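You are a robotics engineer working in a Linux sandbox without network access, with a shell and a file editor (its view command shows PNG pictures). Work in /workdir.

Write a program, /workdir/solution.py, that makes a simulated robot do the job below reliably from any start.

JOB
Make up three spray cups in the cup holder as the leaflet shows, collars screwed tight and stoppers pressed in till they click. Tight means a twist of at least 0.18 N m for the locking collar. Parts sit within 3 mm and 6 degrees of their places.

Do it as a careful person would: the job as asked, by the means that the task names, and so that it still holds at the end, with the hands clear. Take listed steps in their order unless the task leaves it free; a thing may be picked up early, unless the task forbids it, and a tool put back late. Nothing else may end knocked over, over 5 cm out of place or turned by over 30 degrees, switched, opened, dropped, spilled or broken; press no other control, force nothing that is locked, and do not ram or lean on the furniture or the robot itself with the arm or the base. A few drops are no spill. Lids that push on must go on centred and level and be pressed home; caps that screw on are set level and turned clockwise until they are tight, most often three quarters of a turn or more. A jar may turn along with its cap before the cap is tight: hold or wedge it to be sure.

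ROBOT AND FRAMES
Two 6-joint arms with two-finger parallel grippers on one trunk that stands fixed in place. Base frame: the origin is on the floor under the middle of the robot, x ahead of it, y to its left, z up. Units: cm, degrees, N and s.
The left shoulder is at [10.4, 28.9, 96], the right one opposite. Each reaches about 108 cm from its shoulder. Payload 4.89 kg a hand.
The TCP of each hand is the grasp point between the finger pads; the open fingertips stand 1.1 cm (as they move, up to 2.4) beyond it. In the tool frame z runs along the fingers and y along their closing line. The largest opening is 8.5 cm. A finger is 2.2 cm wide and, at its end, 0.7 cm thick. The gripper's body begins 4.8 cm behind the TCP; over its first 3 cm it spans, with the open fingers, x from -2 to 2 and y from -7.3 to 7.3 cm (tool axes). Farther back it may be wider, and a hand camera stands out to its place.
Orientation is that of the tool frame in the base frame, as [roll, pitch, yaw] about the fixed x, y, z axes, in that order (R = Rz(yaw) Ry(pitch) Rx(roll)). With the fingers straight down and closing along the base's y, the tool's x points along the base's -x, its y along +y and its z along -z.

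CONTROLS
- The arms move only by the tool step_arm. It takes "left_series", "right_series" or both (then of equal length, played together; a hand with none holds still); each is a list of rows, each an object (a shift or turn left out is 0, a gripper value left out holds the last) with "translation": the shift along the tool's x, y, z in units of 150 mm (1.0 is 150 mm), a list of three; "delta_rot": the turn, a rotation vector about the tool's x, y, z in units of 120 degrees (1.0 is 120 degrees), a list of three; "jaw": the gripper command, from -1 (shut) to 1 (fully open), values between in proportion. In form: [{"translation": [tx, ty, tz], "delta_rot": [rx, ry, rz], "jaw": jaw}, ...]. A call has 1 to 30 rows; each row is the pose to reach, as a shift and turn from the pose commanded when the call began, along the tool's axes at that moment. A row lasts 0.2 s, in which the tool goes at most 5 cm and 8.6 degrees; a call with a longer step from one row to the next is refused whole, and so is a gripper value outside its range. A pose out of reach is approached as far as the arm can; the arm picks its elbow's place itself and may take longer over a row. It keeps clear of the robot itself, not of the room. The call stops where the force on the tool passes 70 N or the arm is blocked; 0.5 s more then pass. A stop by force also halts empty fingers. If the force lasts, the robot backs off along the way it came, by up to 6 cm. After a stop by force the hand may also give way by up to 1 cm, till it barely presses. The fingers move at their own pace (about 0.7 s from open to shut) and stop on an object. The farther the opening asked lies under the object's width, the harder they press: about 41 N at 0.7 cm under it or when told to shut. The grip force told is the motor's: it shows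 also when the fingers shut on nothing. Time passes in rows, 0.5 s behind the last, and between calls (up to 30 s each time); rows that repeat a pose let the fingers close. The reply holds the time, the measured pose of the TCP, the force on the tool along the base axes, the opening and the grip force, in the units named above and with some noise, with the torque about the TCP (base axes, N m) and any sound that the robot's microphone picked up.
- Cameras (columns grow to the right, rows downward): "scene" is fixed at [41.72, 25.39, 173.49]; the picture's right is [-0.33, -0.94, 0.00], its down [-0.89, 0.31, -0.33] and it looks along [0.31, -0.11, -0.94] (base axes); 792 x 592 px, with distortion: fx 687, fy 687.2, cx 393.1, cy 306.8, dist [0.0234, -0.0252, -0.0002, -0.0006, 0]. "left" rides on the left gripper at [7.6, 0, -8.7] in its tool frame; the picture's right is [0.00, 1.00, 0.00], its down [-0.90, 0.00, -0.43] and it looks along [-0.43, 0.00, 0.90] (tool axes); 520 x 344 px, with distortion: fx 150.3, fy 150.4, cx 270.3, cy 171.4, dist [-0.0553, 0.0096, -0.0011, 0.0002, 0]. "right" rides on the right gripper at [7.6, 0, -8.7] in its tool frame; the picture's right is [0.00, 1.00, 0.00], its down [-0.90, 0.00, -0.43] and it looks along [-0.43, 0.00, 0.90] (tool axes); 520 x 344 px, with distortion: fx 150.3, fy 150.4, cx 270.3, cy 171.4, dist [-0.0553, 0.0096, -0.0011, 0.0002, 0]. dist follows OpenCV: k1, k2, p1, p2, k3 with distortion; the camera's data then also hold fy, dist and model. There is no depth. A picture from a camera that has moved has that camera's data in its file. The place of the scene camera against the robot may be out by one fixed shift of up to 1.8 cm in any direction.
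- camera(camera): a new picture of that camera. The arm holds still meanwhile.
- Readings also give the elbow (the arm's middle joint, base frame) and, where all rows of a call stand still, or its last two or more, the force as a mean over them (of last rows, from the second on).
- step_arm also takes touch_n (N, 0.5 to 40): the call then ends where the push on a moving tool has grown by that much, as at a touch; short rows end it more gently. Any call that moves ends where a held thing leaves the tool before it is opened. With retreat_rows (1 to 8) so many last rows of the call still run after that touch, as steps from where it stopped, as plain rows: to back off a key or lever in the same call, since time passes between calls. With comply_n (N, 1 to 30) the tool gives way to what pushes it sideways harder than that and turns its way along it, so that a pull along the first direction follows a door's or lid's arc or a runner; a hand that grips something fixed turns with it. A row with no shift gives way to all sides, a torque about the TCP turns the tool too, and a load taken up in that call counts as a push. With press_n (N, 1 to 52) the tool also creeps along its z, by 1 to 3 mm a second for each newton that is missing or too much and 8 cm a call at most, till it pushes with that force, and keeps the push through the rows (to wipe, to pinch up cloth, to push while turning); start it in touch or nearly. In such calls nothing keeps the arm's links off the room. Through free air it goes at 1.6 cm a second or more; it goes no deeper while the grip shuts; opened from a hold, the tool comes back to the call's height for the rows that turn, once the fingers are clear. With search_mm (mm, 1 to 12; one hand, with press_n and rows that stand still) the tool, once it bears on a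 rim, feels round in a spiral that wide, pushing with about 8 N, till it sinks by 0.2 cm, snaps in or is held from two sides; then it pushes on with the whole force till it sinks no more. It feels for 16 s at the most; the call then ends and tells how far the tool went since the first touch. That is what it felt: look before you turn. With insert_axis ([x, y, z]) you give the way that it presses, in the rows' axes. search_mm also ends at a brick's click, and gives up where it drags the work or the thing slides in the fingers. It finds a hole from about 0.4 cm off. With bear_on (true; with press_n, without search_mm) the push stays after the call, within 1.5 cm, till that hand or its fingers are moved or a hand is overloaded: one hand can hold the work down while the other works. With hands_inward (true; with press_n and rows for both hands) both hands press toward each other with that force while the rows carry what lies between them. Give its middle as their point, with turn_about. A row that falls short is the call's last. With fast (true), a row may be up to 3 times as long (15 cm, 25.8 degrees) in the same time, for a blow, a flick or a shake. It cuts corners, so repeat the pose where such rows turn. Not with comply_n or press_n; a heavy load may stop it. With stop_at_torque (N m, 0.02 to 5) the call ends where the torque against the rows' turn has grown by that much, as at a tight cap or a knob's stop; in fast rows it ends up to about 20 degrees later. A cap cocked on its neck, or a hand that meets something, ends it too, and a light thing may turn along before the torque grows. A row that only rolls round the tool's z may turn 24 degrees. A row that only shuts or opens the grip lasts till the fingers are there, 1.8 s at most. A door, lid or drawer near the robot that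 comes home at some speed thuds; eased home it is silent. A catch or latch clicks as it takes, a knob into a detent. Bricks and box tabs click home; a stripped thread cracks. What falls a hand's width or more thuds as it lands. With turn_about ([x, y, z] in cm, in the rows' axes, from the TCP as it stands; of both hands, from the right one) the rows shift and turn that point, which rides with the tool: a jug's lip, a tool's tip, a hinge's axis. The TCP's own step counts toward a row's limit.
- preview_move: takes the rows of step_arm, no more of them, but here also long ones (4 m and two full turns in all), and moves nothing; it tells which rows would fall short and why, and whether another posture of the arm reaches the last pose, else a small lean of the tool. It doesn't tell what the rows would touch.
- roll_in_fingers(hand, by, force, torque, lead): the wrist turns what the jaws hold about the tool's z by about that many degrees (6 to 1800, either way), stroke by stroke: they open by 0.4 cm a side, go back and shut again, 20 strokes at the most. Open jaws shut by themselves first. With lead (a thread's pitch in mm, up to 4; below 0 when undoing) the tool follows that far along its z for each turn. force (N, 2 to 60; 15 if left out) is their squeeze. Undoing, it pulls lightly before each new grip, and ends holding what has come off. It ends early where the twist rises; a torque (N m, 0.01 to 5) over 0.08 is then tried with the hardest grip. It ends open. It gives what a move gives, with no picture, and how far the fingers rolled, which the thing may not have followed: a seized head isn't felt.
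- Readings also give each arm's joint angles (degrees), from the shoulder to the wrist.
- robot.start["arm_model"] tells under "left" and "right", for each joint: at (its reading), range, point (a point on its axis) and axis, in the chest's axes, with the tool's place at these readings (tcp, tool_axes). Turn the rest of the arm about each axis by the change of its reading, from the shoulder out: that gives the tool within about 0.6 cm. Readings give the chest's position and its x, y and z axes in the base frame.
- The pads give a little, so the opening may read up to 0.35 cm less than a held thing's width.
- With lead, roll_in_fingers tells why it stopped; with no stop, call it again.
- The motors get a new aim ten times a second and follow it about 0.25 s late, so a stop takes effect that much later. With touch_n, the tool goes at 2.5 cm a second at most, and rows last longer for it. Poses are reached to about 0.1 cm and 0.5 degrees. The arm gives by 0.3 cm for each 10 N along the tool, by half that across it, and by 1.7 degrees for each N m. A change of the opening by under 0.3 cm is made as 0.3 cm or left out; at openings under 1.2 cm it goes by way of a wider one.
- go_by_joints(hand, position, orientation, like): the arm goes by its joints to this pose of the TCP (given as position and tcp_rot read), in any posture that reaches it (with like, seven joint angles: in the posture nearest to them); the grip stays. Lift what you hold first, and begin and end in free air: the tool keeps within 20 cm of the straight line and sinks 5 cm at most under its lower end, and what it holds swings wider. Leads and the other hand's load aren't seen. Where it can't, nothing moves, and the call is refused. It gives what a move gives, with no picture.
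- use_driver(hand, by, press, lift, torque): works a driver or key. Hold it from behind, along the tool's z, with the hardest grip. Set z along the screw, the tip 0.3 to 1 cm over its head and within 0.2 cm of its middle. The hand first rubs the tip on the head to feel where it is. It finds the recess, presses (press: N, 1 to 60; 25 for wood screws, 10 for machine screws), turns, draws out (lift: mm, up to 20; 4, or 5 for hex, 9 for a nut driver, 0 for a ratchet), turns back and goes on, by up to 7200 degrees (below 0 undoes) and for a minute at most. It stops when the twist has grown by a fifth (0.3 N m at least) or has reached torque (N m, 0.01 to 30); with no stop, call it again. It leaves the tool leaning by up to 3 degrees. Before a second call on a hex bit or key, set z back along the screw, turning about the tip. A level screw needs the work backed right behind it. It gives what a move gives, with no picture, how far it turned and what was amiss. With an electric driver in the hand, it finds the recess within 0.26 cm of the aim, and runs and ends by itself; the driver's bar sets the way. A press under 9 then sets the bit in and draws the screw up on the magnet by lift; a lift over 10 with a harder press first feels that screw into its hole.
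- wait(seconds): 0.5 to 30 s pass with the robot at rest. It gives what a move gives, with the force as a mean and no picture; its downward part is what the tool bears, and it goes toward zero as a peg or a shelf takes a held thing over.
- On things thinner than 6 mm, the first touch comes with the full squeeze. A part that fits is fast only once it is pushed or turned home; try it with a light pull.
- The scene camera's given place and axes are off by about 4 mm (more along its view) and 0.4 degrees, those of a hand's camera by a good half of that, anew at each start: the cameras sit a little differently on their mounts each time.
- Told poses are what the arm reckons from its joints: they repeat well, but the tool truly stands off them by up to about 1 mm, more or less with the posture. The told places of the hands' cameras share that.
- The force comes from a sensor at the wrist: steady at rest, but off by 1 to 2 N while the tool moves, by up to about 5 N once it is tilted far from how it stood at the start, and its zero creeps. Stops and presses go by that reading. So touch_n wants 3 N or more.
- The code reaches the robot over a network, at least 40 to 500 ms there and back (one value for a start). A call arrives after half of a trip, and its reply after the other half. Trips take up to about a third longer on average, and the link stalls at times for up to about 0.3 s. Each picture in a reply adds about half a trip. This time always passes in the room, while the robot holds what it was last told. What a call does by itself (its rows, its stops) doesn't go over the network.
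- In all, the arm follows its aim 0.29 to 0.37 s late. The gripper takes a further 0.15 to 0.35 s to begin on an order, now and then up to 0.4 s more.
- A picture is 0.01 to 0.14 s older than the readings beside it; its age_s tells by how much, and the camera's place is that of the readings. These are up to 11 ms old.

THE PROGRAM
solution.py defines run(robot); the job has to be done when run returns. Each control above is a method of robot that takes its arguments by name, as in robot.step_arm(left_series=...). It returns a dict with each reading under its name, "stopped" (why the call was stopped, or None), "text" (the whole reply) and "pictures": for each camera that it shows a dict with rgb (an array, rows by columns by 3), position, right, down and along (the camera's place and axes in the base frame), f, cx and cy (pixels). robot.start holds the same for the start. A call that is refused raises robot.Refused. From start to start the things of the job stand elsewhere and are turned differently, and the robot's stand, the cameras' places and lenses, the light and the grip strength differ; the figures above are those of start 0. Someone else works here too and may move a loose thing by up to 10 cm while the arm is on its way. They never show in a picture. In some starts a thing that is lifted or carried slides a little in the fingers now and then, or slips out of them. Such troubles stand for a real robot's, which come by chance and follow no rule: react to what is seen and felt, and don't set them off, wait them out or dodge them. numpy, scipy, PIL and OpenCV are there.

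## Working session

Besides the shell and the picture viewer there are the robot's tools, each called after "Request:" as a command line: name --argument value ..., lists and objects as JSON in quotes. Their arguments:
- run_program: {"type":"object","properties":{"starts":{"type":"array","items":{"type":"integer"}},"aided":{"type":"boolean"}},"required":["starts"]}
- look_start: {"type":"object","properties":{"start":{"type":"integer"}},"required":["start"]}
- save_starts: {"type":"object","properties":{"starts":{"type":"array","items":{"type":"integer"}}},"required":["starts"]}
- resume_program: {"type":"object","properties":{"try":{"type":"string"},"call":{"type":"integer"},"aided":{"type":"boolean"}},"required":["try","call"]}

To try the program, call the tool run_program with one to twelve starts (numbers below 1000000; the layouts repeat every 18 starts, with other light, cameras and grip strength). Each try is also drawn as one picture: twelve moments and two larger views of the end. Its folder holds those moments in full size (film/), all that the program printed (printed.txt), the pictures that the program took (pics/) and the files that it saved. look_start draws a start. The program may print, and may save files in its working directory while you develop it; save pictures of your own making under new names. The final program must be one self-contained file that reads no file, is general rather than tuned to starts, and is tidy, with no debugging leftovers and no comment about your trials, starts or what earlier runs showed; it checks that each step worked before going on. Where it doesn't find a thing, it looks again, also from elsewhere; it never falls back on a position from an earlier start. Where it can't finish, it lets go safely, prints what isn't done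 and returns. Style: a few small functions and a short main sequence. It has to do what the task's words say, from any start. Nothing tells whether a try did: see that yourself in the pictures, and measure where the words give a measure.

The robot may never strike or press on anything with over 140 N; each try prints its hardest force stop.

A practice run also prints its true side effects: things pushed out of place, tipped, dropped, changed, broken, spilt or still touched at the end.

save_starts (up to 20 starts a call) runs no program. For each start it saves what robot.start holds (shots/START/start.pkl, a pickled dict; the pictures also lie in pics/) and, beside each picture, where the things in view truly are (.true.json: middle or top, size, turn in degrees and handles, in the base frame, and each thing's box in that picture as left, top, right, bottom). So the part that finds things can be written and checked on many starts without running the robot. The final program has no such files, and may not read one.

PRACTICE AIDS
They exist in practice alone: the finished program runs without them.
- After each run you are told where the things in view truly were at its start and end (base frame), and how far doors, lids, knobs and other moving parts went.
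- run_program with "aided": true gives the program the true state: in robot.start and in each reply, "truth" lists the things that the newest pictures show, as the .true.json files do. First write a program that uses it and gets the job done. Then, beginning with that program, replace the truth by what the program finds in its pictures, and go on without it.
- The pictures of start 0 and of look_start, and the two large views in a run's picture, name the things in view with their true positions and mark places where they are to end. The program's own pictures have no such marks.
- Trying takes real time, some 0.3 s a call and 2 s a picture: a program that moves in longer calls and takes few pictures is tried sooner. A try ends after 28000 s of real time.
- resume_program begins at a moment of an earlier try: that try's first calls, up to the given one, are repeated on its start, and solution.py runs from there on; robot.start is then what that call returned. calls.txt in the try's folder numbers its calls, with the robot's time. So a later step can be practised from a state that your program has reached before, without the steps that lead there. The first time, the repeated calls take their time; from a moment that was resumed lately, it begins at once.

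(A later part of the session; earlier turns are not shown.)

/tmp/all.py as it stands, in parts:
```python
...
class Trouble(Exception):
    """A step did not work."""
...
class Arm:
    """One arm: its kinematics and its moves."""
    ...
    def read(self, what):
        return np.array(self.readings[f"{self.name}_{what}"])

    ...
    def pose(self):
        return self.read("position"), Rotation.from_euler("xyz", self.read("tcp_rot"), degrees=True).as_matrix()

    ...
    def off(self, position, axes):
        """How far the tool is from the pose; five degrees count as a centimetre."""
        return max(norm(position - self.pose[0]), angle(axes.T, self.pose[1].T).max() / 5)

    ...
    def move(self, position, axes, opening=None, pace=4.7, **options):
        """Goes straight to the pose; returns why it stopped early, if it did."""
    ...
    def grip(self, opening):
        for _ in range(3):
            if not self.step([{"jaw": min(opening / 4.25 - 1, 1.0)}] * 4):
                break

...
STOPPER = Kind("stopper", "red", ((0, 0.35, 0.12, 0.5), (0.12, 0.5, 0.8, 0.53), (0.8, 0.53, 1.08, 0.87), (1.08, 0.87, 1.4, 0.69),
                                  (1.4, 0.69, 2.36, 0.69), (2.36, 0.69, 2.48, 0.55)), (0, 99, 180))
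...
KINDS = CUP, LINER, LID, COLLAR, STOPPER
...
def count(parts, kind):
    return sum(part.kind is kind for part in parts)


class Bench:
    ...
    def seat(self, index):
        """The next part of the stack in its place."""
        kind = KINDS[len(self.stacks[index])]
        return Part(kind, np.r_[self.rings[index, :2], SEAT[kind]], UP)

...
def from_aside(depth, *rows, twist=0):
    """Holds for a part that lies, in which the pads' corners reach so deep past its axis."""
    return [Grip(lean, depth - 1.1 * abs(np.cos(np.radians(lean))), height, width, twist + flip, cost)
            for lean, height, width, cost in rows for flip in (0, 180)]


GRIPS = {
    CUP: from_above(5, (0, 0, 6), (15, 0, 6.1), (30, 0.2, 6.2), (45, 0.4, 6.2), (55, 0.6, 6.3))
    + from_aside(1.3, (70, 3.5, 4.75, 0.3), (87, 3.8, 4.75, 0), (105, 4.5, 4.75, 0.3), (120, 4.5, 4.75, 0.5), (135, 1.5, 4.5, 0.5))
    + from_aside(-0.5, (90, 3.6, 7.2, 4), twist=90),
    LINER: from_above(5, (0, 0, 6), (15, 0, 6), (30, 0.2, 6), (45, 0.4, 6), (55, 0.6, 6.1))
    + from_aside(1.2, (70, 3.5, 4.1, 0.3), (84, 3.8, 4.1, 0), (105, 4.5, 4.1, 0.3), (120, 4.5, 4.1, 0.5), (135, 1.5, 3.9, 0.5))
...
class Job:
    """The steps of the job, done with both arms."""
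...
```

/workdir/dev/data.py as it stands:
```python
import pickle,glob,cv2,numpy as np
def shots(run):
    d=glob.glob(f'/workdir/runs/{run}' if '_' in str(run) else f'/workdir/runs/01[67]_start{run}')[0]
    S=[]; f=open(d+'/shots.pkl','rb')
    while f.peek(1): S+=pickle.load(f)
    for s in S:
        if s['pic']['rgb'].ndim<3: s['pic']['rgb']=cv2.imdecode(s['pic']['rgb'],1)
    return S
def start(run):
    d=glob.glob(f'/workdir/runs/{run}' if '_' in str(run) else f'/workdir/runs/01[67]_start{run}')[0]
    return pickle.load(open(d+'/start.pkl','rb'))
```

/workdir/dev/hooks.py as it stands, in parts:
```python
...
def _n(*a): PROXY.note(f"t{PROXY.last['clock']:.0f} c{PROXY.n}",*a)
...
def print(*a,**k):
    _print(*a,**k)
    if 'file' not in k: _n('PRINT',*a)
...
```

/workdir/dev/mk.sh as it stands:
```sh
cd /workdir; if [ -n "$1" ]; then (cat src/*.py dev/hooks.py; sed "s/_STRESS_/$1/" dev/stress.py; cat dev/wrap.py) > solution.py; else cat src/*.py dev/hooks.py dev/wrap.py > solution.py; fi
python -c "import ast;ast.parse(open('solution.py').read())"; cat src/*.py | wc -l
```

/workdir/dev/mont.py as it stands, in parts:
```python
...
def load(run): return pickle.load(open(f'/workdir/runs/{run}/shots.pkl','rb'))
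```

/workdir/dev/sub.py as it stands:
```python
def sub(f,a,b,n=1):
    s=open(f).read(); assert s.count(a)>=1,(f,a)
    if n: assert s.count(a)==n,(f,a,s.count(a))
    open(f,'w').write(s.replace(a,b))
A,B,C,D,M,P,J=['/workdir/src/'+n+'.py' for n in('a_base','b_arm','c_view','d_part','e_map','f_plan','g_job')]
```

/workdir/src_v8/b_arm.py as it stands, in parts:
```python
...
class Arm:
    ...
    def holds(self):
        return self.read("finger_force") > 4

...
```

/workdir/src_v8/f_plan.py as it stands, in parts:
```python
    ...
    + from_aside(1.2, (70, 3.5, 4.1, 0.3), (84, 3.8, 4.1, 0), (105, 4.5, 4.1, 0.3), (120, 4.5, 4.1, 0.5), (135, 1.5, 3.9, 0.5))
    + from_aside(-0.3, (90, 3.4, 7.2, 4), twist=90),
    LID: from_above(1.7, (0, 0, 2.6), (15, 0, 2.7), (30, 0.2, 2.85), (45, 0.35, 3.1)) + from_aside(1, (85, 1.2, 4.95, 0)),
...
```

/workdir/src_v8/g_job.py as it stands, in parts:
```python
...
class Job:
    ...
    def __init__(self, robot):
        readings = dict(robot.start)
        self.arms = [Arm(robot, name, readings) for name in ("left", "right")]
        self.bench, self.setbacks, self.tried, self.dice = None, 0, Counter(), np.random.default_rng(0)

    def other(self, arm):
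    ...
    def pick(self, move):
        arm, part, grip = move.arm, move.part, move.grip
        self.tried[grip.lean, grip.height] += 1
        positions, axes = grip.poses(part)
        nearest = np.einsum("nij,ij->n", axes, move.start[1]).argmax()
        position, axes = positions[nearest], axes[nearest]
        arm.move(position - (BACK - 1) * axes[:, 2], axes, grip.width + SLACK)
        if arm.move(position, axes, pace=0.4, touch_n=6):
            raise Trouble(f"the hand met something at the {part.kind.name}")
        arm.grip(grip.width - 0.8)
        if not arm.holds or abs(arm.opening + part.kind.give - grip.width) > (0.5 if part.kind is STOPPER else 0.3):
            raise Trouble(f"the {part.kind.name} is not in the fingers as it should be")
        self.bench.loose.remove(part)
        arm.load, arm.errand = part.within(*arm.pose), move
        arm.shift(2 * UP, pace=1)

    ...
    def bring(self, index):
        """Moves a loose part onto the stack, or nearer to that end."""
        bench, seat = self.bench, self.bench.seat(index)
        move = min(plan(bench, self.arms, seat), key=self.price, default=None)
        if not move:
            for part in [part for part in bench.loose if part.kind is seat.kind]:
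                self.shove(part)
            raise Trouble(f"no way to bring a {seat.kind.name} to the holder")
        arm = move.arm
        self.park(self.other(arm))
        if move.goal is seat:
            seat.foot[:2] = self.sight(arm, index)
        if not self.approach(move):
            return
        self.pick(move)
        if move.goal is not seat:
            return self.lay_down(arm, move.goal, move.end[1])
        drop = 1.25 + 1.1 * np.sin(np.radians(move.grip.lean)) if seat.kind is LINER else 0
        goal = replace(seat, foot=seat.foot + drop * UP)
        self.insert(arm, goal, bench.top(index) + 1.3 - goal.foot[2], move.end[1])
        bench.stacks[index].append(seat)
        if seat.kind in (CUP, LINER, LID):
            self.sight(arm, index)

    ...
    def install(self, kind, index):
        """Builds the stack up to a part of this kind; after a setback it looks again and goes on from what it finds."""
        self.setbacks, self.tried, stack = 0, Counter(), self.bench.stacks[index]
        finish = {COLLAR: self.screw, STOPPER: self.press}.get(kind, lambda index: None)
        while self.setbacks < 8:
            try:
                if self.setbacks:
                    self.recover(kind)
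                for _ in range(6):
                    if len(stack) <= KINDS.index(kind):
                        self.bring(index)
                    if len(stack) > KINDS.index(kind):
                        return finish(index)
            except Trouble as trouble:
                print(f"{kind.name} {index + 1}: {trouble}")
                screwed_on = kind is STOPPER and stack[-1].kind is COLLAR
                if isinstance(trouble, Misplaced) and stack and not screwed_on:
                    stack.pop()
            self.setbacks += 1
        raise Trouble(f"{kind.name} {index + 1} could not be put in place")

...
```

```bash
cd /workdir; cat > dev/grips.py <<'E'
import glob,re,collections,numpy as np
exec(open('/workdir/dev/off.py').read())
D=collections.defaultdict(list)
for f in sorted(glob.glob('runs/0[2-9][0-9]_start*/log.txt')):
    L=open(f).read().split('\n'); key=None
    for i,l in enumerate(L):
        m=re.search(r'PLAN (\w+) .*?\] (\d+) (\w+) lean (\S+) h (\S+) tw (\d+)',l)
        if m: key=(m[1],float(m[4]),float(m[5]),int(m[6])%180)
        m=re.search(r'picked (\S+) (\S+)',l)
        if m and key: D[key].append(('ok',float(m[1]),float(m[2]),f[5:-8]))
        if l.startswith('#') and 'not in the fingers' in l and key:
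            o=[re.search(r' o (\S+) (\S+)',x) for x in L[i-3:i]]; o=[x for x in o if x]
            D[key].append(('bad',float(o[-1][1]),float(o[-1][2]),f[5:-8]) if o else ('bad',0,0,f[5:-8]))
        if l.startswith('#') and 'met something at the' in l and key: D[key].append(('met',0,0,f[5:-8]))
for kind in KINDS:
    for g in GRIPS[kind]:
        if g.twist>=180: continue
        R=D[kind.name,g.lean,g.height,g.twist]; ok=np.array([r[1:3] for r in R if r[0]=='ok']).reshape(-1,2)
        print(kind.name,g.lean,g.height,g.twist,'w',g.width,'ok',len(ok),*( [ok.min(0),ok.max(0)] if len(ok) else []),'met',sum(r[0]=='met' for r in R),'bad',[r[1:] for r in R if r[0]=='bad'][:7])
E
python dev/grips.py | cut -c1-300
```

```text
cup 0 6 0 w 5 ok 192 [-0.11 15.6 ] [ 0.01 42.9 ] met 0 bad [(4.24, 0.1, '028_start272'), (4.24, 0.1, '029_start272')]
cup 15 6.1 0 w 5 ok 21 [-0.11 16.7 ] [ 0.  42.6] met 0 bad []
cup 30 6.2 0 w 5 ok 36 [-0.11 16.9 ] [ 0.  42.9] met 0 bad []
cup 45 6.2 0 w 5 ok 5 [-0.05 25.6 ] [-0.04 32.2 ] met 0 bad []
cup 55 6.3 0 w 5 ok 9 [-0.06 17.2 ] [ 0.  33.7] met 0 bad []
cup 70 3.5 0 w 4.75 ok 0 met 0 bad []
cup 87 3.8 0 w 4.75 ok 10 [-0.08 18.  ] [-0.03 42.4 ] met 0 bad []
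cup 105 4.5 0 w 4.75 ok 16 [-0.01 19.9 ] [ 0.01 43.1 ] met 0 bad []
cup 120 4.5 0 w 4.75 ok 0 met 0 bad []
cup 135 1.5 0 w 4.5 ok 0 met 0 bad []
cup 90 3.6 90 w 7.2 ok 0 met 0 bad []
liner 0 6 0 w 5 ok 169 [-0.14  6.2 ] [ 0.06 11.9 ] met 0 bad [(4.15, 34.1, '021_start105'), (4.25, 0.0, '021_start105'), (4.91, 2.2, '022_start115'), (4.68, 3.4, '022_start115')]
liner 15 6 0 w 5 ok 20 [-0.1  6.3] [ 0.02 10.5 ] met 0 bad []
liner 30 6 0 w 5 ok 41 [-0.14  5.9 ] [ 0.03 10.2 ] met 0 bad []
liner 45 6 0 w 5 ok 3 [-0.06  7.4 ] [-0.02  9.1 ] met 0 bad []
liner 55 6.1 0 w 5 ok 14 [-0.08  6.3 ] [0.03 9.9 ] met 0 bad []
liner 70 3.5 0 w 4.1 ok 0 met 0 bad []
liner 84 3.8 0 w 4.1 ok 29 [ 0.03 10.3 ] [ 0.15 16.1 ] met 0 bad []
liner 105 4.5 0 w 4.1 ok 5 [ 0.04 13.6 ] [ 0.12 21.9 ] met 0 bad []
liner 120 4.5 0 w 4.1 ok 0 met 0 bad []
liner 135 1.5 0 w 3.9 ok 0 met 0 bad []
liner 90 3.4 90 w 7.2 ok 1 [-0.22  3.5 ] [-0.22  3.5 ] met 0 bad [(6.52, 3.3, '044_start2006'), (6.52, 3.9, '044_start2006'), (6.52, 3.7, '044_start2006'), (6.57, 3.6, '044_start2006'), (6.52, 3.5, '044_start2006'), (6.52, 3.4, '044_start2006'), (6.52, 3.4, '044_start2006')]
lid 0 2.6 0 w 1.7 ok 184 [-0.83  0.1 ] [ 0.06 43.7 ] met 0 bad [(0.84, 0.0, '041_start1015')]
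lid 15 2.7 0 w 1.7 ok 40 [-0.07 17.2 ] [ 0.06 42.8 ] met 0 bad [(1.0, 0.0, '029_start306'), (0.84, 0.0, '029_start312')]
lid 30 2.85 0 w 1.7 ok 8 [-0.08 21.5 ] [ 0.06 31.5 ] met 0 bad []
lid 45 3.1 0 w 1.7 ok 0 met 0 bad []
lid 85 1.2 0 w 4.95 ok 1 [-0.07 28.  ] [-0.07 28.  ] met 0 bad []
collar 0 0.4 0 w 5.8 ok 190 [-0.1 16.9] [ 0.05 43.1 ] met 2 bad [(4.99, 0.1, '020_start67'), (4.99, 0.1, '022_start116'), (4.97, 0.1, '028_start301'), (5.03, 0.1, '029_start313')]
collar 15 0.55 0 w 5.8 ok 44 [-0.1 16.9] [ 0.04 43.4 ] met 1 bad []
collar 30 0.8 0 w 5.8 ok 8 [-0.05 23.1 ] [ 0.02 42.  ] met 0 bad []
collar 45 1.05 0 w 5.8 ok 0 met 0 bad []
collar 180 1.15 0 w 5.8 ok 0 met 0 bad []
collar 122 0.5 0 w 5.8 ok 0 met 0 bad []
stopper 0 1.45 0 w 1.4 ok 53 [-0.02 18.  ] [ 0.07 31.9 ] met 0 bad []
stopper 15 1.55 0 w 1.4 ok 34 [-0.03 17.2 ] [ 0.07 43.9 ] met 0 bad []
stopper 30 1.65 0 w 1.4 ok 5 [ 0.03 21.  ] [ 0.04 31.3 ] met 0 bad []
stopper 45 1.55 0 w 1.4 ok 107 [-0.02 17.1 ] [ 0.04 44.  ] met 1 bad []
stopper 99 2.45 0 w 1.4 ok 29 [-0.02 17.8 ] [ 0.41 41.4 ] met 3 bad [(1.76, 26.7, '020_start52'), (1.76, 25.9, '020_start52'), (1.76, 25.7, '020_start52'), (1.76, 25.6, '020_start52'), (1.76, 25.9, '020_start52'), (1.76, 26.1, '020_start52'), (1.76, 26.8, '020_start52')]
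stopper 99 1.5 0 w 1.75 ok 10 [ 0.04 20.  ] [ 0.08 32.  ] met 0 bad []
stopper 99 0.5 0 w 1.75 ok 16 [ 0.03 18.2 ] [ 0.08 31.7 ] met 0 bad []
stopper 75 0.3 0 w 1.75 ok 0 met 0 bad []
stopper 120 1.9 0 w 1.75 ok 4 [ 0.04 20.1 ] [ 0.08 29.5 ] met 0 bad []
stopper 140 1.6 0 w 1.75 ok 6 [-0.32 17.9 ] [ 0.08 32.1 ] met 0 bad []
stopper 99 1.24 90 w 2.5 ok 16 [ 0. 25.] [ 0.14 43.6 ] met 0 bad []
```

```bash
cd /workdir; cat dev/stress.py; cat > /tmp/e3.py <<'E'
exec(open('/workdir/dev/sub.py').read())
sub(B,'return self.read("finger_force") > 4','return self.read("finger_force") > 2')
sub(P,'from_aside(-0.3, (90, 3.4, 7.2, 4), twist=90)','from_aside(-0.3, (90, 3.4, 6.95, 4), twist=90)')
sub(J,'''        self.bench, self.setbacks, self.tried, self.dice = None, 0, Counter(), np.random.default_rng(0)
''','''        self.bench, self.dice = None, np.random.default_rng(0)
        self.setbacks, self.misses, self.tried = 0, 0, Counter()
''')
sub(J,'''        self.tried[grip.lean, grip.height] += 1
''','''        self.tried[grip.lean, grip.height] += 1
        self.misses += 1
''')
sub(J,'''        if not arm.holds or abs(arm.opening + part.kind.give - grip.width) > (0.5 if part.kind is STOPPER else 0.3):
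            raise Trouble(f"the {part.kind.name} is not in the fingers as it should be")
        self.bench.loose.remove(part)
''','''        leeway = (0.4 if part.kind is STOPPER else 0.2) + 0.1 * self.misses
        if not arm.holds or abs(arm.opening + part.kind.give - grip.width) > leeway:
            raise Trouble(f"the {part.kind.name} is not in the fingers as it should be")
        self.misses = 0
        self.bench.loose.remove(part)
''')
sub(J,'''        if not move:
            for part in [part for part in bench.loose if part.kind is seat.kind]:
''','''        if not move or self.misses > 2:
            self.misses = 0
            for part in [move.part] if move else [part for part in bench.loose if part.kind is seat.kind]:
''')
sub(J,'while self.setbacks < 8:','while self.setbacks < 10:')
E
python /tmp/e3.py; for d in runs/02[3-9]_*; do [ -f $d/log.txt ] && echo $d $(grep -c DROP $d/log.txt) $(grep -c 'Stopped:' $d/log.txt) $(grep -E '^[0-9]+ t' $d/log.txt | tail -1 | cut -d' ' -f2,3); done | column -c 200
```

```text
# ---- dev only: lets a load go now and then, to practise the recovery
STRESS=_STRESS_
_step=Arm.step; _S={'errand':None,'at':None,'rows':0}
_rng=np.random.default_rng()
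def _stress_step(arm,rows,**o):
    if arm.load and arm.holds and PROXY.tag!='pick' and arm.errand is not None:
        if _S['errand'] is not arm.errand:
            _S['errand']=arm.errand
            toseat=arm.errand.goal.foot[2]==SEAT[arm.errand.goal.kind]
            _S['at']=_rng.choice([1.0,2.5,4,6,9,-1,-1]) if toseat and _rng.random()<STRESS else None
        if _S['at'] is not None:
            p,ax=arm.pose; goal=arm.errand.goal
            for k,row in enumerate(rows):
                q=p+ax@np.multiply(row.get('translation',[0,0,0]),15); a2=ax@turn(np.multiply(row.get('delta_rot',[0,0,0]),120))
                d=norm((arm.load.moved(q,a2).foot-goal.foot)[:2])
                if d<_S['at'] or (_S['at']<0 and 'touch_n' in o):
                    k=max(k-1,0)
                    rows=[dict(r,jaw=min((arm.opening+1.2)/4.25-1,1)) if j>=k else r for j,r in enumerate(rows)]
                    _n('DROP',goal.kind.name,_S['at'],'row',k,'of',len(rows)); _S['at']=None
                    r=_step(arm,rows,**o); _step(arm,[{}]*3); return r
    return _step(arm,rows,**o)
Arm.step=_stress_stepbash: column: command not found
```

```bash
cd /workdir; KEY=042_start2006 python dev/mkres.py; cp dev/stress.py dev/stress_old.py; cat > dev/stress.py <<'E'


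# ---- dev only: lets a load go now and then, to practise the recovery
STRESS,KINDS_DROPPED=_STRESS_
_step=Arm.step; _S={'errand':None,'at':None,'rows':0}
_rng=np.random.default_rng()
def _stress_step(arm,rows,**o):
    if arm.load and arm.holds and PROXY.tag!='pick' and arm.errand is not None:
        if _S['errand'] is not arm.errand:
            _S['errand']=arm.errand
            _S['at']=int(_rng.integers(0,20)) if arm.load.kind.name in KINDS_DROPPED and _rng.random()<STRESS else None
        if _S['at'] is not None:
            if _S['at']<len(rows):
                k=_S['at']; _S['at']=None
                rows=[dict(r,jaw=min((arm.opening+1.2)/4.25-1,1)) if j>=k else r for j,r in enumerate(rows)][:k+4]
                r=_step(arm,rows,**o); _n('DROP',arm.load.kind.name,'lean',arm.errand.grip.lean,'at',arm.pose[0]-np.r_[arm.rings[1,:2],0],'row',k,'of',len(rows)); _step(arm,[{}]*3); return r or 'dropped'
            _S['at']-=len(rows)
    return _step(arm,rows,**o)
Arm.step=_stress_step
_install=Job.install
def _part_way(job,kind,index):
    if all(KINDS.index(kind)>i for i,k in enumerate(KINDS) if k.name in KINDS_DROPPED): return
    _install(job,kind,index)
Job.install=_part_way
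_recover=Job.recover
def _short(job,kind):
    if job.setbacks>6 or (job.setbacks>2 and count(job.bench.parts,kind)<3): raise ValueError('given up early')
    _recover(job,kind)
Job.recover=_short
E
```

```text
1287
```

Request:
resume_program --try "042_start2006" --call 260 --aided true

```text
start 2006: the program ran to its end; ended at 736 s after 104 calls; force stops 0; side effects: none; picture: runs/045_start2006/film.png
truly, at the start (base frame, cm): outer cup middle [64.7, 40.1, 78.8], turned -90.0 degrees; cup liner middle [81.1, 41.3, 76.1], turned -97.0 degrees; strainer lid middle [62.7, -15.7, 77.0], turned -90.0 degrees; outer cup middle [64.7, 32.0, 78.8], turned -90.0 degrees; cup liner middle [82.2, 31.4, 76.1], turned 116.0 degrees; strainer lid middle [62.9, -25.5, 77.0], turned 96.0 degrees; outer cup middle [63.7, 16.6, 77.6], turned 162.0 degrees; cup liner middle [73.1, 23.9, 78.6], turned -90.0 degrees; strainer lid middle [60.2, -38.4, 76.4], turned -77.0 degrees; locking collar middle [71.3, -15.7, 76.0], turned -90.0 degrees; spout stopper middle [77.6, -20.1, 76.1], turned -51.0 degrees; locking collar middle [71.3, -24.5, 76.0], turned -90.0 degrees; spout stopper middle [78.3, -24.5, 76.4], turned -90.0 degrees; locking collar middle [72.2, -36.5, 76.0], turned -176.0 degrees; spout stopper middle [78.3, -33.3, 76.4], turned -90.0 degrees; lid board middle [69.9, -24.5, 75.0], turned -90.0 degrees
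truly, at the end (base frame, cm): outer cup middle [72.9, 3.9, 78.6], turned 143.0 degrees; cup liner middle [72.9, 3.9, 78.9], turned -66.0 degrees; strainer lid middle [62.7, -15.7, 77.0], turned -90.0 degrees; outer cup middle [73.0, 12.7, 78.6], turned -101.0 degrees; cup liner middle [72.9, 12.7, 78.9], turned -119.0 degrees; strainer lid middle [62.9, -25.5, 77.0], turned 96.0 degrees; outer cup middle [72.9, -4.8, 78.6], turned 143.0 degrees; cup liner middle [72.9, -4.8, 78.9], turned -119.0 degrees; strainer lid middle [60.2, -38.4, 76.4], turned -77.0 degrees; locking collar middle [71.3, -15.7, 76.0], turned -90.0 degrees; spout stopper middle [77.6, -20.1, 76.1], turned -51.0 degrees; locking collar middle [71.3, -24.5, 76.0], turned -90.0 degrees; spout stopper middle [78.3, -24.5, 76.4], turned -90.0 degrees; locking collar middle [72.2, -36.5, 76.0], turned -176.0 degrees; spout stopper middle [78.3, -33.3, 76.4], turned -90.0 degrees; spray cup leaflet middle [94.3, 5.6, 87.3], turned -85.0 degrees
liner 3: the liner is not in the fingers as it should be
```

```bash
cd /workdir; grep -E '^#' runs/045_start2006/log.txt | cut -c1-200; i=$(grep -n 'PRINT' runs/045_start2006/log.txt | head -1 | cut -d: -f1); sed -n "$((i-4)),$((i+1))p" runs/045_start2006/log.txt | cut -c1-200
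```

```text
# t553 c22 FOUND cup:0 liner:1 lid:3 collar:3 stopper:3 sock 1 minmatch 0.36
# t553 c22 PLAN liner [80.1  16.1  76.05] 84 left lean 90 h 3.4 tw 270 cost 12.7 | tilt 6 roll -6 -> [62.46 11.97 76.17] tilt 11 roll 32 STAGE
# t582 c30 approach True 0.36 err [-0.03 -0.06 -0.02] tilt 84/84
# t592 c34 PRINT liner 3: the liner is not in the fingers as it should be
# t622 c58 FOUND cup:0 liner:1 lid:3 collar:3 stopper:3 sock 1 minmatch 0.4
# t622 c58 PLAN liner [80.03 15.95 76.07] 84 left lean 90 h 3.4 tw 270 cost 12.7 | tilt 6 roll -5 -> [62.46 11.97 76.17] tilt 11 roll 32 STAGE
# t652 c66 approach True 0.40 err [-0.06 -0.08 -0.04] tilt 84/84
# t660 c70 picked -0.14 6.1
# t666 c74 load err [0.01 0.11 0.  ] tilt 84/84
# t675 c76 lowered short -0.08 F [-1.2  0.   1. ] 
# t683 c82 sight left 2 1 [ 0.05 -0.08] 0.34 err [-0.09 -0.04  0.  ] tilt 0/0
# t683 c82 PLAN liner [62.62 11.57 76.15] 84 left lean 30 h 6 tw 0 cost 3.8 | tilt 54 roll 101 -> [72.91 12.66 78.9 ] tilt 30 roll 29 
# t700 c89 approach True 0.60 err [-0.04 -0.09  0.01] tilt 84/84
# t709 c93 picked -0.06 7.6
# t716 c97 load err [-0.   -0.02  0.13] tilt 0/0
# t726 c99 lowered short -0.24 F [-1.4  0.8  0.1] 
# t736 c104 sight left 2 2 [ 0.02 -0.15] 0.81 err [-0.02 -0.11  0.  ] tilt 0/0
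# END MB 204
31 t584.4 r103 L 1  [79.97, 16.66, 81.95] [-174.3, 0.2, 177.5] F [-0.8, -0.1, -0.5] M [0.0, -0.12, 0.03] o 7.92 0.1
32 t587.2 r105 L 10 {'touch_n': 6} [79.99, 16.2, 78.08] [-174.3, 0.2, 177.2] F [-1.1, 0.2, 0.9] M [-0.01, -0.15, 0.04] o 7.92 0.1
33 t589.4 r106 L 4  [79.97, 16.19, 78.03] [-174.3, 0.1, 177.0] F [-0.3, 0.1, 0.2] M [-0.01, -0.06, 0.04] o 6.59 9.6 stopped in row 4 (left hand): the held thing left the tool; the commanded pose is no
34 t591.6 r108 L 4  [79.97, 16.22, 78.1] [-174.5, 0.1, 177.1] F [-3.3, 2.0, 4.3] M [-0.21, -0.15, -0.01] o 5.84 23.4
# t592 c34 PRINT liner 3: the liner is not in the fingers as it should be
35 t593.4 r109 L 4  [79.98, 16.23, 77.99] [-174.5, 0.1, 177.1] F [-1.6, 1.1, 0.1] M [-0.15, -0.23, 0.04] o 7.08 0.0
```

```bash
cd /workdir; sh dev/mk.sh '0.4,("cup","liner")'; grep -n 'STRESS,KINDS' solution.py
```

```text
1287
1344:STRESS,KINDS_DROPPED=0.4,("cup","liner")
```

Request:
run_program --starts '[2100,2101,2102,2103,2104,2105,2106,2107,2108,2109]' --aided true

```text
start 2100: the program ran to its end; ended at 918 s after 388 calls; force stops 0; side effects: none; picture: runs/046_start2100/film.png
truly, at the start (base frame, cm): outer cup middle [70.0, 49.0, 76.3], turned 10.0 degrees; cup liner middle [82.0, 43.5, 78.6], turned 5.0 degrees; strainer lid middle [72.8, -18.8, 77.0], turned 14.0 degrees; outer cup middle [71.7, 32.8, 78.8], turned -99.0 degrees; cup liner middle [93.4, 31.4, 76.1], turned -86.0 degrees; strainer lid middle [72.1, -26.9, 77.0], turned -173.0 degrees; outer cup middle [70.8, 23.9, 78.8], turned -61.0 degrees; cup liner middle [86.6, 23.3, 78.6], turned -179.0 degrees; strainer lid middle [70.5, -38.4, 76.5], turned 40.0 degrees; locking collar middle [81.3, -15.7, 76.0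], turned -90.0 degrees; spout stopper middle [88.3, -15.7, 76.4], turned -90.0 degrees; locking collar middle [81.3, -24.5, 76.0], turned -90.0 degrees; spout stopper middle [88.3, -24.5, 76.4], turned -90.0 degrees; locking collar middle [80.2, -36.8, 76.0], turned 75.0 degrees; spout stopper middle [93.5, -15.1, 74.9], turned 80.0 degrees; cup board middle [78.9, 32.0, 74.6], turned -90.0 degrees
truly, at the end (base frame, cm): outer cup middle [83.0, 12.9, 78.6], turned -22.0 degrees; cup liner middle [82.9, -4.8, 78.9], turned -51.0 degrees; strainer lid middle [72.8, -18.8, 77.0], turned 14.0 degrees; outer cup middle [83.0, 3.9, 78.6], turned -161.0 degrees; cup liner middle [82.9, 12.9, 78.9], turned 178.0 degrees; strainer lid middle [72.1, -26.9, 77.0], turned -173.0 degrees; outer cup middle [83.0, -4.9, 78.6], turned -131.0 degrees; cup liner middle [83.0, 4.0, 78.9], turned 124.0 degrees; strainer lid middle [70.5, -38.4, 76.5], turned 40.0 degrees; locking collar middle [81.3, -15.7, 76.0], turned -90.0 degrees; spout stopper middle [88.3, -15.7, 76.4], turned -90.0 degrees; locking collar middle [81.3, -24.5, 76.0], turned -90.0 degrees; spout stopper middle [88.3, -24.5, 76.4], turned -90.0 degrees; locking collar middle [80.2, -36.8, 76.0], turned 75.0 degrees; spout stopper middle [93.5, -15.1, 74.9], turned 80.0 degrees; cup board middle [78.9, 32.0, 74.6], turned -90.0 degrees
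cup 1: the part slipped out
cup 2: the part slipped out
cup 3: the part slipped out
liner 2: the part slipped out

start 2101: the program ran to its end; ended at 988 s after 400 calls; force stops 0; side effects: none; picture: runs/046_start2101/film.png
truly, at the start (base frame, cm): outer cup middle [59.6, 43.9, 76.3], turned 4.0 degrees; cup liner middle [72.1, 34.1, 78.6], turned 153.0 degrees; strainer lid middle [57.7, -20.7, 77.0], turned -90.0 degrees; outer cup middle [58.7, 26.9, 78.8], turned 163.0 degrees; cup liner middle [70.5, 26.8, 78.6], turned 173.0 degrees; strainer lid middle [59.5, -28.9, 77.0], turned -90.0 degrees; outer cup middle [56.5, 19.5, 78.8], turned -79.0 degrees; cup liner middle [75.6, 18.3, 77.3], turned 98.0 degrees; strainer lid middle [58.1, -40.4, 77.0], turned -160.0 degrees; locking collar middle [67.5, -19.6, 76.0], turned 16.0 degrees; spout stopper middle [73.3, -20.7, 76.4], turned -90.0 degrees; locking collar middle [66.3, -29.5, 76.0], turned -90.0 degrees; spout stopper middle [73.3, -29.5, 76.4], turned -90.0 degrees; locking collar middle [66.6, -41.2, 76.0], turned -62.0 degrees; spout stopper middle [77.7, -32.6, 74.9], turned -21.0 degrees; cup board middle [63.9, 27.0, 74.6], turned -90.0 degrees
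truly, at the end (base frame, cm): outer cup middle [68.0, -1.1, 78.6], turned -173.0 degrees; cup liner middle [68.0, -1.1, 78.9], turned 105.0 degrees; strainer lid middle [57.7, -20.7, 77.0], turned -90.0 degrees; outer cup middle [67.9, 7.8, 78.6], turned -44.0 degrees; cup liner middle [67.9, -9.9, 78.9], turned 72.0 degrees; strainer lid middle [59.5, -28.9, 77.0], turned -90.0 degrees; outer cup middle [67.9, -9.9, 78.6], turned -98.0 degrees; cup liner middle [67.8, 7.8, 78.9], turned 121.0 degrees; strainer lid middle [58.1, -40.4, 77.0], turned -160.0 degrees; locking collar middle [67.5, -19.6, 76.0], turned 16.0 degrees; spout stopper middle [73.3, -20.7, 76.4], turned -90.0 degrees; locking collar middle [66.3, -29.5, 76.0], turned -90.0 degrees; spout stopper middle [73.3, -29.5, 76.4], turned -90.0 degrees; locking collar middle [66.6, -41.2, 76.0], turned -62.0 degrees; spout stopper middle [77.7, -32.6, 74.9], turned -21.0 degrees; lid board middle [64.9, -29.5, 75.0], turned -90.0 degrees
cup 1: the part slipped out
cup 1: the part slipped out
cup 2: the part slipped out
liner 3: the part slipped out
liner 3: the part slipped out

start 2102: the program ran to its end; ended at 416 s after 181 calls; force stops 0; side effects: none; picture: runs/046_start2102/film.png
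truly, at the start (base frame, cm): outer cup middle [67.4, 37.1, 78.8], turned 104.0 degrees; cup liner middle [78.4, 37.7, 78.6], turned -60.0 degrees; strainer lid middle [68.3, -20.0, 77.0], turned -93.0 degrees; outer cup middle [66.9, 28.2, 78.8], turned 100.0 degrees; cup liner middle [78.1, 27.0, 78.6], turned -90.0 degrees; strainer lid middle [67.9, -28.8, 77.0], turned -93.0 degrees; outer cup middle [69.0, 10.5, 76.3], turned 180.0 degrees; cup liner middle [78.1, 18.9, 78.6], turned -90.0 degrees; strainer lid middle [67.1, -40.7, 77.0], turned 38.0 degrees; locking collar middle [75.4, -21.1, 76.0], turned -89.0 degrees; spout stopper middle [79.8, -22.2, 76.1], turned 142.0 degrees; locking collar middle [76.5, -29.2, 76.0], turned -93.0 degrees; spout stopper middle [82.2, -24.9, 76.1], turned 110.0 degrees; locking collar middle [76.0, -38.0, 76.0], turned -93.0 degrees; spout stopper middle [83.0, -38.3, 76.4], turned -93.0 degrees; cup board middle [73.9, 27.0, 74.6], turned -90.0 degrees
truly, at the end (base frame, cm): outer cup middle [72.4, 25.3, 77.5], turned 51.0 degrees; cup liner middle [78.4, 37.7, 78.6], turned -60.0 degrees; strainer lid middle [68.3, -20.0, 77.0], turned -93.0 degrees; outer cup middle [77.9, -9.9, 78.6], turned 71.0 degrees; cup liner middle [78.1, 27.0, 78.6], turned -90.0 degrees; strainer lid middle [67.9, -28.8, 77.0], turned -93.0 degrees; outer cup middle [66.6, -2.0, 76.3], turned 69.0 degrees; cup liner middle [78.1, 18.9, 78.6], turned -90.0 degrees; strainer lid middle [67.1, -40.7, 77.0], turned 38.0 degrees; locking collar middle [75.4, -21.1, 76.0], turned -89.0 degrees; spout stopper middle [79.8, -22.2, 76.1], turned 142.0 degrees; locking collar middle [76.5, -29.2, 76.0], turned -93.0 degrees; spout stopper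 middle [82.2, -24.9, 76.1], turned 110.0 degrees; locking collar middle [76.0, -38.0, 76.0], turned -93.0 degrees; spout stopper middle [83.0, -38.3, 76.4], turned -93.0 degrees; cup board middle [73.9, 27.0, 74.6], turned -90.0 degrees
cup 2: the part slipped out
cup 2: the part slipped out
cup 2: the part slipped out
Stopped: given up early. Not done: cup 2, cup 3, liner 1, liner 2, liner 3, lid 3, lid 2, lid 1, collar 3, collar 2, collar 1, stopper 3, stopper 2, stopper 1

start 2103: the program ran to its end; ended at 635 s after 274 calls; force stops 0; side effects: none; picture: runs/046_start2103/film.png
truly, at the start (base frame, cm): outer cup middle [62.3, 35.5, 78.8], turned 86.0 degrees; cup liner middle [74.4, 37.6, 78.6], turned 127.0 degrees; strainer lid middle [62.7, -20.7, 77.0], turned -90.0 degrees; outer cup middle [65.6, 26.6, 78.8], turned -94.0 degrees; cup liner middle [74.0, 26.0, 78.6], turned -94.0 degrees; strainer lid middle [62.7, -29.5, 77.0], turned -90.0 degrees; outer cup middle [65.0, 18.6, 78.8], turned -94.0 degrees; cup liner middle [72.2, 17.8, 78.6], turned -169.0 degrees; strainer lid middle [63.8, -40.3, 77.0], turned 8.0 degrees; locking collar middle [71.3, -20.7, 76.0], turned -90.0 degrees; spout stopper middle [78.3, -20.7, 76.4], turned -90.0 degrees; locking collar middle [71.3, -29.5, 76.0], turned -90.0 degrees; spout stopper middle [78.3, -29.5, 76.4], turned -90.0 degrees; locking collar middle [71.3, -38.3, 76.0], turned -90.0 degrees; spout stopper middle [80.4, -37.9, 76.1], turned -4.0 degrees; lid board middle [69.9, -29.5, 75.0], turned -90.0 degrees
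truly, at the end (base frame, cm): outer cup middle [72.9, -9.8, 78.6], turned 89.0 degrees; cup liner middle [72.9, -9.8, 78.9], turned 84.0 degrees; strainer lid middle [62.7, -20.7, 77.0], turned -90.0 degrees; outer cup middle [72.9, -1.0, 78.6], turned -180.0 degrees; cup liner middle [72.9, 7.8, 78.9], turned -73.0 degrees; strainer lid middle [62.7, -29.5, 77.0], turned -90.0 degrees; outer cup middle [72.9, 7.7, 78.6], turned -137.0 degrees; cup liner middle [72.9, -1.1, 78.9], turned 165.0 degrees; strainer lid middle [63.8, -40.3, 77.0], turned 8.0 degrees; locking collar middle [71.3, -20.7, 76.0], turned -90.0 degrees; spout stopper middle [78.3, -20.7, 76.4], turned -90.0 degrees; locking collar middle [71.3, -29.5, 76.0], turned -90.0 degrees; spout stopper middle [78.3, -29.5, 76.4], turned -90.0 degrees; locking collar middle [71.3, -38.3, 76.0], turned -90.0 degrees; spout stopper middle [80.4, -37.9, 76.1], turned -4.0 degrees; lid board middle [69.9, -29.5, 75.0], turned -90.0 degrees
cup 2: stopped in row 1 (left hand): the held thing left the tool; the commanded pose is now the measured one
cup 3: the part slipped out
liner 2: the part slipped out

start 2104: the program ran to its end; ended at 588 s after 249 calls; force stops 0; side effects: none; picture: runs/046_start2104/film.png
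truly, at the start (base frame, cm): outer cup middle [69.2, 40.6, 78.8], turned -94.0 degrees; cup liner middle [77.6, 40.0, 78.6], turned -94.0 degrees; strainer lid middle [67.7, -15.7, 77.0], turned -90.0 degrees; outer cup middle [68.6, 32.6, 78.8], turned -94.0 degrees; cup liner middle [65.6, 17.7, 77.4], turned 78.0 degrees; strainer lid middle [67.7, -24.5, 77.0], turned -90.0 degrees; outer cup middle [68.1, 24.5, 78.8], turned -94.0 degrees; cup liner middle [79.5, 21.8, 78.6], turned 107.0 degrees; strainer lid middle [65.0, -35.0, 77.0], turned 154.0 degrees; locking collar middle [76.3, -15.7, 76.0], turned -90.0 degrees; spout stopper middle [83.3, -15.7, 76.4], turned -90.0 degrees; locking collar middle [76.3, -24.5, 76.0], turned -90.0 degrees; spout stopper middle [81.8, -23.2, 76.1], turned 86.0 degrees; locking collar middle [76.3, -33.3, 76.0], turned -90.0 degrees; spout stopper middle [83.3, -33.3, 76.4], turned -90.0 degrees; cup board middle [72.8, 32.2, 74.6], turned -94.0 degrees
truly, at the end (base frame, cm): outer cup middle [77.9, 4.0, 78.6], turned -165.0 degrees; cup liner middle [77.9, 12.9, 78.9], turned 115.0 degrees; strainer lid middle [67.7, -15.7, 77.0], turned -90.0 degrees; outer cup middle [77.9, -4.8, 78.6], turned -179.0 degrees; cup liner middle [77.9, -4.8, 78.9], turned 73.0 degrees; strainer lid middle [67.7, -24.5, 77.0], turned -90.0 degrees; outer cup middle [77.8, 12.8, 78.6], turned -146.0 degrees; cup liner middle [77.9, 4.0, 78.9], turned 73.0 degrees; strainer lid middle [65.0, -35.0, 77.0], turned 154.0 degrees; locking collar middle [76.3, -15.7, 76.0], turned -90.0 degrees; spout stopper middle [83.3, -15.7, 76.4], turned -90.0 degrees; locking collar middle [76.3, -24.5, 76.0], turned -90.0 degrees; spout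 stopper middle [81.8, -23.2, 76.1], turned 86.0 degrees; locking collar middle [76.3, -33.3, 76.0], turned -90.0 degrees; spout stopper middle [83.3, -33.3, 76.4], turned -90.0 degrees; cup board middle [72.8, 32.2, 74.6], turned -94.0 degrees
liner 2: the part slipped out
liner 2: the part slipped out

start 2105: the program ran to its end; ended at 574 s after 263 calls; force stops 0; side effects: none; picture: runs/046_start2105/film.png
truly, at the start (base frame, cm): outer cup middle [73.3, 41.9, 78.8], turned -10.0 degrees; cup liner middle [84.6, 41.0, 78.6], turned 85.0 degrees; strainer lid middle [72.6, -15.6, 77.0], turned -92.0 degrees; outer cup middle [81.7, 31.3, 78.8], turned -173.0 degrees; cup liner middle [89.4, 32.9, 77.4], turned 162.0 degrees; strainer lid middle [71.5, -25.1, 77.0], turned -33.0 degrees; outer cup middle [72.5, 23.4, 78.8], turned 82.0 degrees; cup liner middle [72.4, 31.5, 78.6], turned -5.0 degrees; strainer lid middle [72.1, -33.1, 77.0], turned -92.0 degrees; locking collar middle [81.2, -15.8, 76.0], turned -92.0 degrees; spout stopper middle [88.2, -16.0, 76.4], turned -92.0 degrees; locking collar middle [81.0, -24.6, 76.0], turned -92.0 degrees; spout stopper middle [88.0, -24.8, 76.4], turned -92.0 degrees; locking collar middle [80.7, -33.4, 76.0], turned -92.0 degrees; spout stopper middle [87.8, -39.8, 74.9], turned -144.0 degrees; cup board middle [78.9, 32.0, 74.6], turned -90.0 degrees
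truly, at the end (base frame, cm): outer cup middle [82.9, -4.8, 78.6], turned -16.0 degrees; cup liner middle [83.1, 4.0, 78.9], turned 39.0 degrees; strainer lid middle [72.6, -15.6, 77.0], turned -92.0 degrees; outer cup middle [82.9, 12.8, 78.6], turned -4.0 degrees; cup liner middle [83.0, 12.7, 78.9], turned 108.0 degrees; strainer lid middle [71.5, -25.1, 77.0], turned -33.0 degrees; outer cup middle [83.0, 4.0, 78.6], turned 71.0 degrees; cup liner middle [82.9, -4.8, 78.9], turned -47.0 degrees; strainer lid middle [72.1, -33.1, 77.0], turned -92.0 degrees; locking collar middle [81.2, -15.8, 76.0], turned -92.0 degrees; spout stopper middle [88.2, -16.0, 76.4], turned -92.0 degrees; locking collar middle [81.0, -24.6, 76.0], turned -92.0 degrees; spout stopper middle [88.0, -24.8, 76.4], turned -92.0 degrees; locking collar middle [80.7, -33.4, 76.0], turned -92.0 degrees; spout stopper middle [87.8, -39.8, 74.9], turned -144.0 degrees; lid board middle [79.6, -24.6, 75.0], turned -92.0 degrees
cup 1: the part slipped out
cup 1: the part slipped out

start 2106: the program ran to its end; ended at 434 s after 207 calls; force stops 0; side effects: none; picture: runs/046_start2106/film.png
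truly, at the start (base frame, cm): outer cup middle [74.8, 45.2, 78.8], turned -90.0 degrees; cup liner middle [83.2, 45.2, 78.6], turned -90.0 degrees; strainer lid middle [72.7, -10.7, 77.0], turned -90.0 degrees; outer cup middle [71.1, 37.5, 78.8], turned 26.0 degrees; cup liner middle [83.2, 37.1, 78.6], turned -90.0 degrees; strainer lid middle [72.7, -19.5, 77.0], turned -90.0 degrees; outer cup middle [73.5, 25.3, 78.8], turned 21.0 degrees; cup liner middle [85.7, 26.7, 78.6], turned 65.0 degrees; strainer lid middle [69.5, -28.7, 77.0], turned -21.0 degrees; locking collar middle [81.3, -10.7, 76.0], turned -90.0 degrees; spout stopper middle [88.0, -8.6, 76.1], turned 167.0 degrees; locking collar middle [81.3, -19.5, 76.0], turned -90.0 degrees; spout stopper middle [88.3, -19.5, 76.4], turned -90.0 degrees; locking collar middle [79.4, -27.9, 76.0], turned -180.0 degrees; spout stopper middle [88.3, -28.3, 76.4], turned -90.0 degrees; cup board middle [79.0, 37.1, 74.6], turned -90.0 degrees
truly, at the end (base frame, cm): outer cup middle [83.0, 9.1, 78.6], turned 177.0 degrees; cup liner middle [83.0, 9.2, 78.9], turned 173.0 degrees; strainer lid middle [72.7, -10.7, 77.0], turned -90.0 degrees; outer cup middle [82.9, 17.8, 78.6], turned 17.0 degrees; cup liner middle [82.8, 17.9, 78.9], turned -142.0 degrees; strainer lid middle [72.7, -19.5, 77.0], turned -90.0 degrees; outer cup middle [82.8, 0.3, 78.6], turned 1.0 degrees; cup liner middle [82.8, 0.4, 78.9], turned 33.0 degrees; strainer lid middle [69.5, -28.7, 77.0], turned -21.0 degrees; locking collar middle [81.3, -10.7, 76.0], turned -90.0 degrees; spout stopper middle [88.0, -8.6, 76.1], turned 167.0 degrees; locking collar middle [81.3, -19.5, 76.0], turned -90.0 degrees; spout stopper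 middle [88.3, -19.5, 76.4], turned -90.0 degrees; locking collar middle [79.4, -27.9, 76.0], turned -180.0 degrees; spout stopper middle [88.3, -28.3, 76.4], turned -90.0 degrees; cup board middle [79.0, 37.1, 74.6], turned -90.0 degrees
cup 1: the part slipped out

start 2107: the program ran to its end; ended at 805 s after 385 calls; force stops 0; side effects: cp liner3 on the floor; picture: runs/046_start2107/film.png
truly, at the start (base frame, cm): outer cup middle [54.6, 44.3, 76.3], turned 85.0 degrees; cup liner middle [71.9, 48.7, 78.6], turned 83.0 degrees; strainer lid middle [62.7, -10.7, 77.0], turned -90.0 degrees; outer cup middle [64.7, 37.0, 78.8], turned -90.0 degrees; cup liner middle [60.8, 21.7, 77.4], turned 24.0 degrees; strainer lid middle [62.7, -19.5, 77.0], turned -90.0 degrees; outer cup middle [75.1, 37.5, 78.8], turned 139.0 degrees; cup liner middle [81.2, 34.0, 76.1], turned 114.0 degrees; strainer lid middle [60.7, -30.2, 77.0], turned -126.0 degrees; locking collar middle [71.3, -10.7, 76.0], turned -90.0 degrees; spout stopper middle [77.7, -15.3, 76.1], turned -60.0 degrees; locking collar middle [71.3, -19.5, 76.0], turned -90.0 degrees; spout stopper middle [78.3, -19.5, 76.4], turned -90.0 degrees; locking collar middle [69.4, -32.6, 75.8], turned -112.0 degrees; spout stopper middle [85.8, -30.5, 74.9], turned 151.0 degrees; cup board middle [68.9, 37.0, 74.6], turned -90.0 degrees
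truly, at the end (base frame, cm): outer cup middle [72.8, 17.9, 78.6], turned -180.0 degrees; cup liner middle [73.0, 9.1, 78.9], turned 11.0 degrees; strainer lid middle [62.7, -10.7, 77.0], turned -90.0 degrees; outer cup middle [73.0, 9.1, 78.6], turned -152.0 degrees; cup liner middle [73.0, 0.3, 78.9], turned -6.0 degrees; strainer lid middle [62.7, -19.5, 77.0], turned -90.0 degrees; outer cup middle [73.0, 0.3, 78.6], turned 109.0 degrees; cup liner middle [59.9, -0.2, 2.1], turned 105.0 degrees; strainer lid middle [60.7, -30.2, 77.0], turned -126.0 degrees; locking collar middle [71.3, -10.7, 76.0], turned -90.0 degrees; spout stopper middle [77.7, -15.3, 76.1], turned -60.0 degrees; locking collar middle [71.3, -19.5, 76.0], turned -90.0 degrees; spout stopper middle [78.3, -19.5, 76.4], turned -90.0 degrees; locking collar middle [69.4, -32.6, 75.8], turned -112.0 degrees; spout stopper middle [85.8, -30.5, 74.9], turned 151.0 degrees; cup board middle [68.9, 37.0, 74.6], turned -90.0 degrees
cup 1: the part slipped out
liner 2: the part slipped out
liner 3: the top of the stack is not as it should be
liner 3: the top of the stack is not as it should be
liner 3: the part slipped out
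Stopped: given up early. Not done: liner 3, lid 3, lid 2, lid 1, collar 3, collar 2, collar 1, stopper 3, stopper 2, stopper 1

start 2108: the program ran to its end; ended at 521 s after 225 calls; force stops 0; side effects: none; picture: runs/046_start2108/film.png
truly, at the start (base frame, cm): outer cup middle [52.9, 41.7, 76.3], turned 92.0 degrees; cup liner middle [71.9, 42.1, 78.6], turned 91.0 degrees; strainer lid middle [57.7, -15.7, 77.0], turned -90.0 degrees; outer cup middle [61.8, 30.5, 78.8], turned -88.0 degrees; cup liner middle [72.4, 31.3, 78.6], turned -173.0 degrees; strainer lid middle [58.4, -26.3, 77.0], turned -146.0 degrees; outer cup middle [59.5, 21.7, 78.8], turned 126.0 degrees; cup liner middle [71.2, 24.5, 78.6], turned 95.0 degrees; strainer lid middle [56.3, -36.4, 77.0], turned -122.0 degrees; locking collar middle [66.3, -15.7, 76.0], turned -90.0 degrees; spout stopper middle [73.3, -15.7, 76.4], turned -90.0 degrees; locking collar middle [66.3, -24.5, 76.0], turned -90.0 degrees; spout stopper middle [73.3, -24.5, 76.4], turned -90.0 degrees; locking collar middle [66.3, -33.3, 76.0], turned -90.0 degrees; spout stopper middle [74.2, -39.4, 74.9], turned -175.0 degrees; lid board middle [64.9, -24.5, 75.0], turned -90.0 degrees
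truly, at the end (base frame, cm): outer cup middle [67.9, 12.7, 78.6], turned -22.0 degrees; cup liner middle [67.9, -4.9, 78.9], turned 38.0 degrees; strainer lid middle [57.7, -15.7, 77.0], turned -90.0 degrees; outer cup middle [67.9, -4.9, 78.6], turned -120.0 degrees; cup liner middle [68.0, 3.9, 78.9], turned 99.0 degrees; strainer lid middle [58.4, -26.3, 77.0], turned -146.0 degrees; outer cup middle [67.9, 3.9, 78.6], turned 74.0 degrees; cup liner middle [68.0, 12.7, 78.9], turned 51.0 degrees; strainer lid middle [56.3, -36.4, 77.0], turned -122.0 degrees; locking collar middle [66.3, -15.7, 76.0], turned -90.0 degrees; spout stopper middle [73.3, -15.7, 76.4], turned -90.0 degrees; locking collar middle [66.3, -24.5, 76.0], turned -90.0 degrees; spout stopper middle [73.3, -24.5, 76.4], turned -90.0 degrees; locking collar middle [66.3, -33.3, 76.0], turned -90.0 degrees; spout stopper middle [74.2, -39.4, 74.9], turned -175.0 degrees; lid board middle [64.9, -24.5, 75.0], turned -90.0 degrees
cup 3: the part slipped out

start 2109: the program ran to its end; ended at 761 s after 352 calls; force stops 0; side effects: none; picture: runs/046_start2109/film.png
truly, at the start (base frame, cm): outer cup middle [54.1, 43.9, 76.3], turned 71.0 degrees; cup liner middle [71.9, 42.7, 78.6], turned -156.0 degrees; strainer lid middle [58.1, -13.4, 77.0], turned 138.0 degrees; outer cup middle [62.1, 32.4, 78.8], turned -96.0 degrees; cup liner middle [70.4, 31.5, 78.6], turned -96.0 degrees; strainer lid middle [57.7, -24.5, 77.0], turned -90.0 degrees; outer cup middle [60.8, 21.9, 78.8], turned -1.0 degrees; cup liner middle [71.7, 24.9, 78.6], turned 79.0 degrees; strainer lid middle [53.7, -38.6, 76.4], turned -88.0 degrees; locking collar middle [68.0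, -16.9, 76.0], turned 88.0 degrees; spout stopper middle [73.3, -15.7, 76.4], turned -90.0 degrees; locking collar middle [65.1, -24.4, 76.0], turned -172.0 degrees; spout stopper middle [73.3, -24.5, 76.4], turned -90.0 degrees; locking collar middle [65.9, -36.1, 76.0], turned -112.0 degrees; spout stopper middle [78.2, -32.0, 74.9], turned -12.0 degrees; lid board middle [64.9, -24.5, 75.0], turned -90.0 degrees
truly, at the end (base frame, cm): outer cup middle [67.9, 3.9, 78.6], turned 121.0 degrees; cup liner middle [67.7, -4.7, 78.9], turned 149.0 degrees; strainer lid middle [58.1, -13.4, 77.0], turned 138.0 degrees; outer cup middle [67.8, -4.7, 78.6], turned -159.0 degrees; cup liner middle [67.9, 12.8, 78.9], turned -138.0 degrees; strainer lid middle [57.7, -24.5, 77.0], turned -90.0 degrees; outer cup middle [68.0, 12.8, 78.6], turned -90.0 degrees; cup liner middle [67.8, 3.8, 78.9], turned 97.0 degrees; strainer lid middle [53.7, -38.6, 76.4], turned -88.0 degrees; locking collar middle [68.0, -16.9, 76.0], turned 88.0 degrees; spout stopper middle [73.3, -15.7, 76.4], turned -90.0 degrees; locking collar middle [65.1, -24.4, 76.0], turned -172.0 degrees; spout stopper middle [73.3, -24.5, 76.4], turned -90.0 degrees; locking collar middle [65.9, -36.1, 76.0], turned -112.0 degrees; spout stopper middle [78.2, -32.0, 74.9], turned -12.0 degrees; lid board middle [64.9, -24.5, 75.0], turned -90.0 degrees
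cup 1: the part slipped out
cup 2: the part slipped out
cup 3: the part slipped out
liner 2: the part slipped out
liner 3: the part slipped out
```

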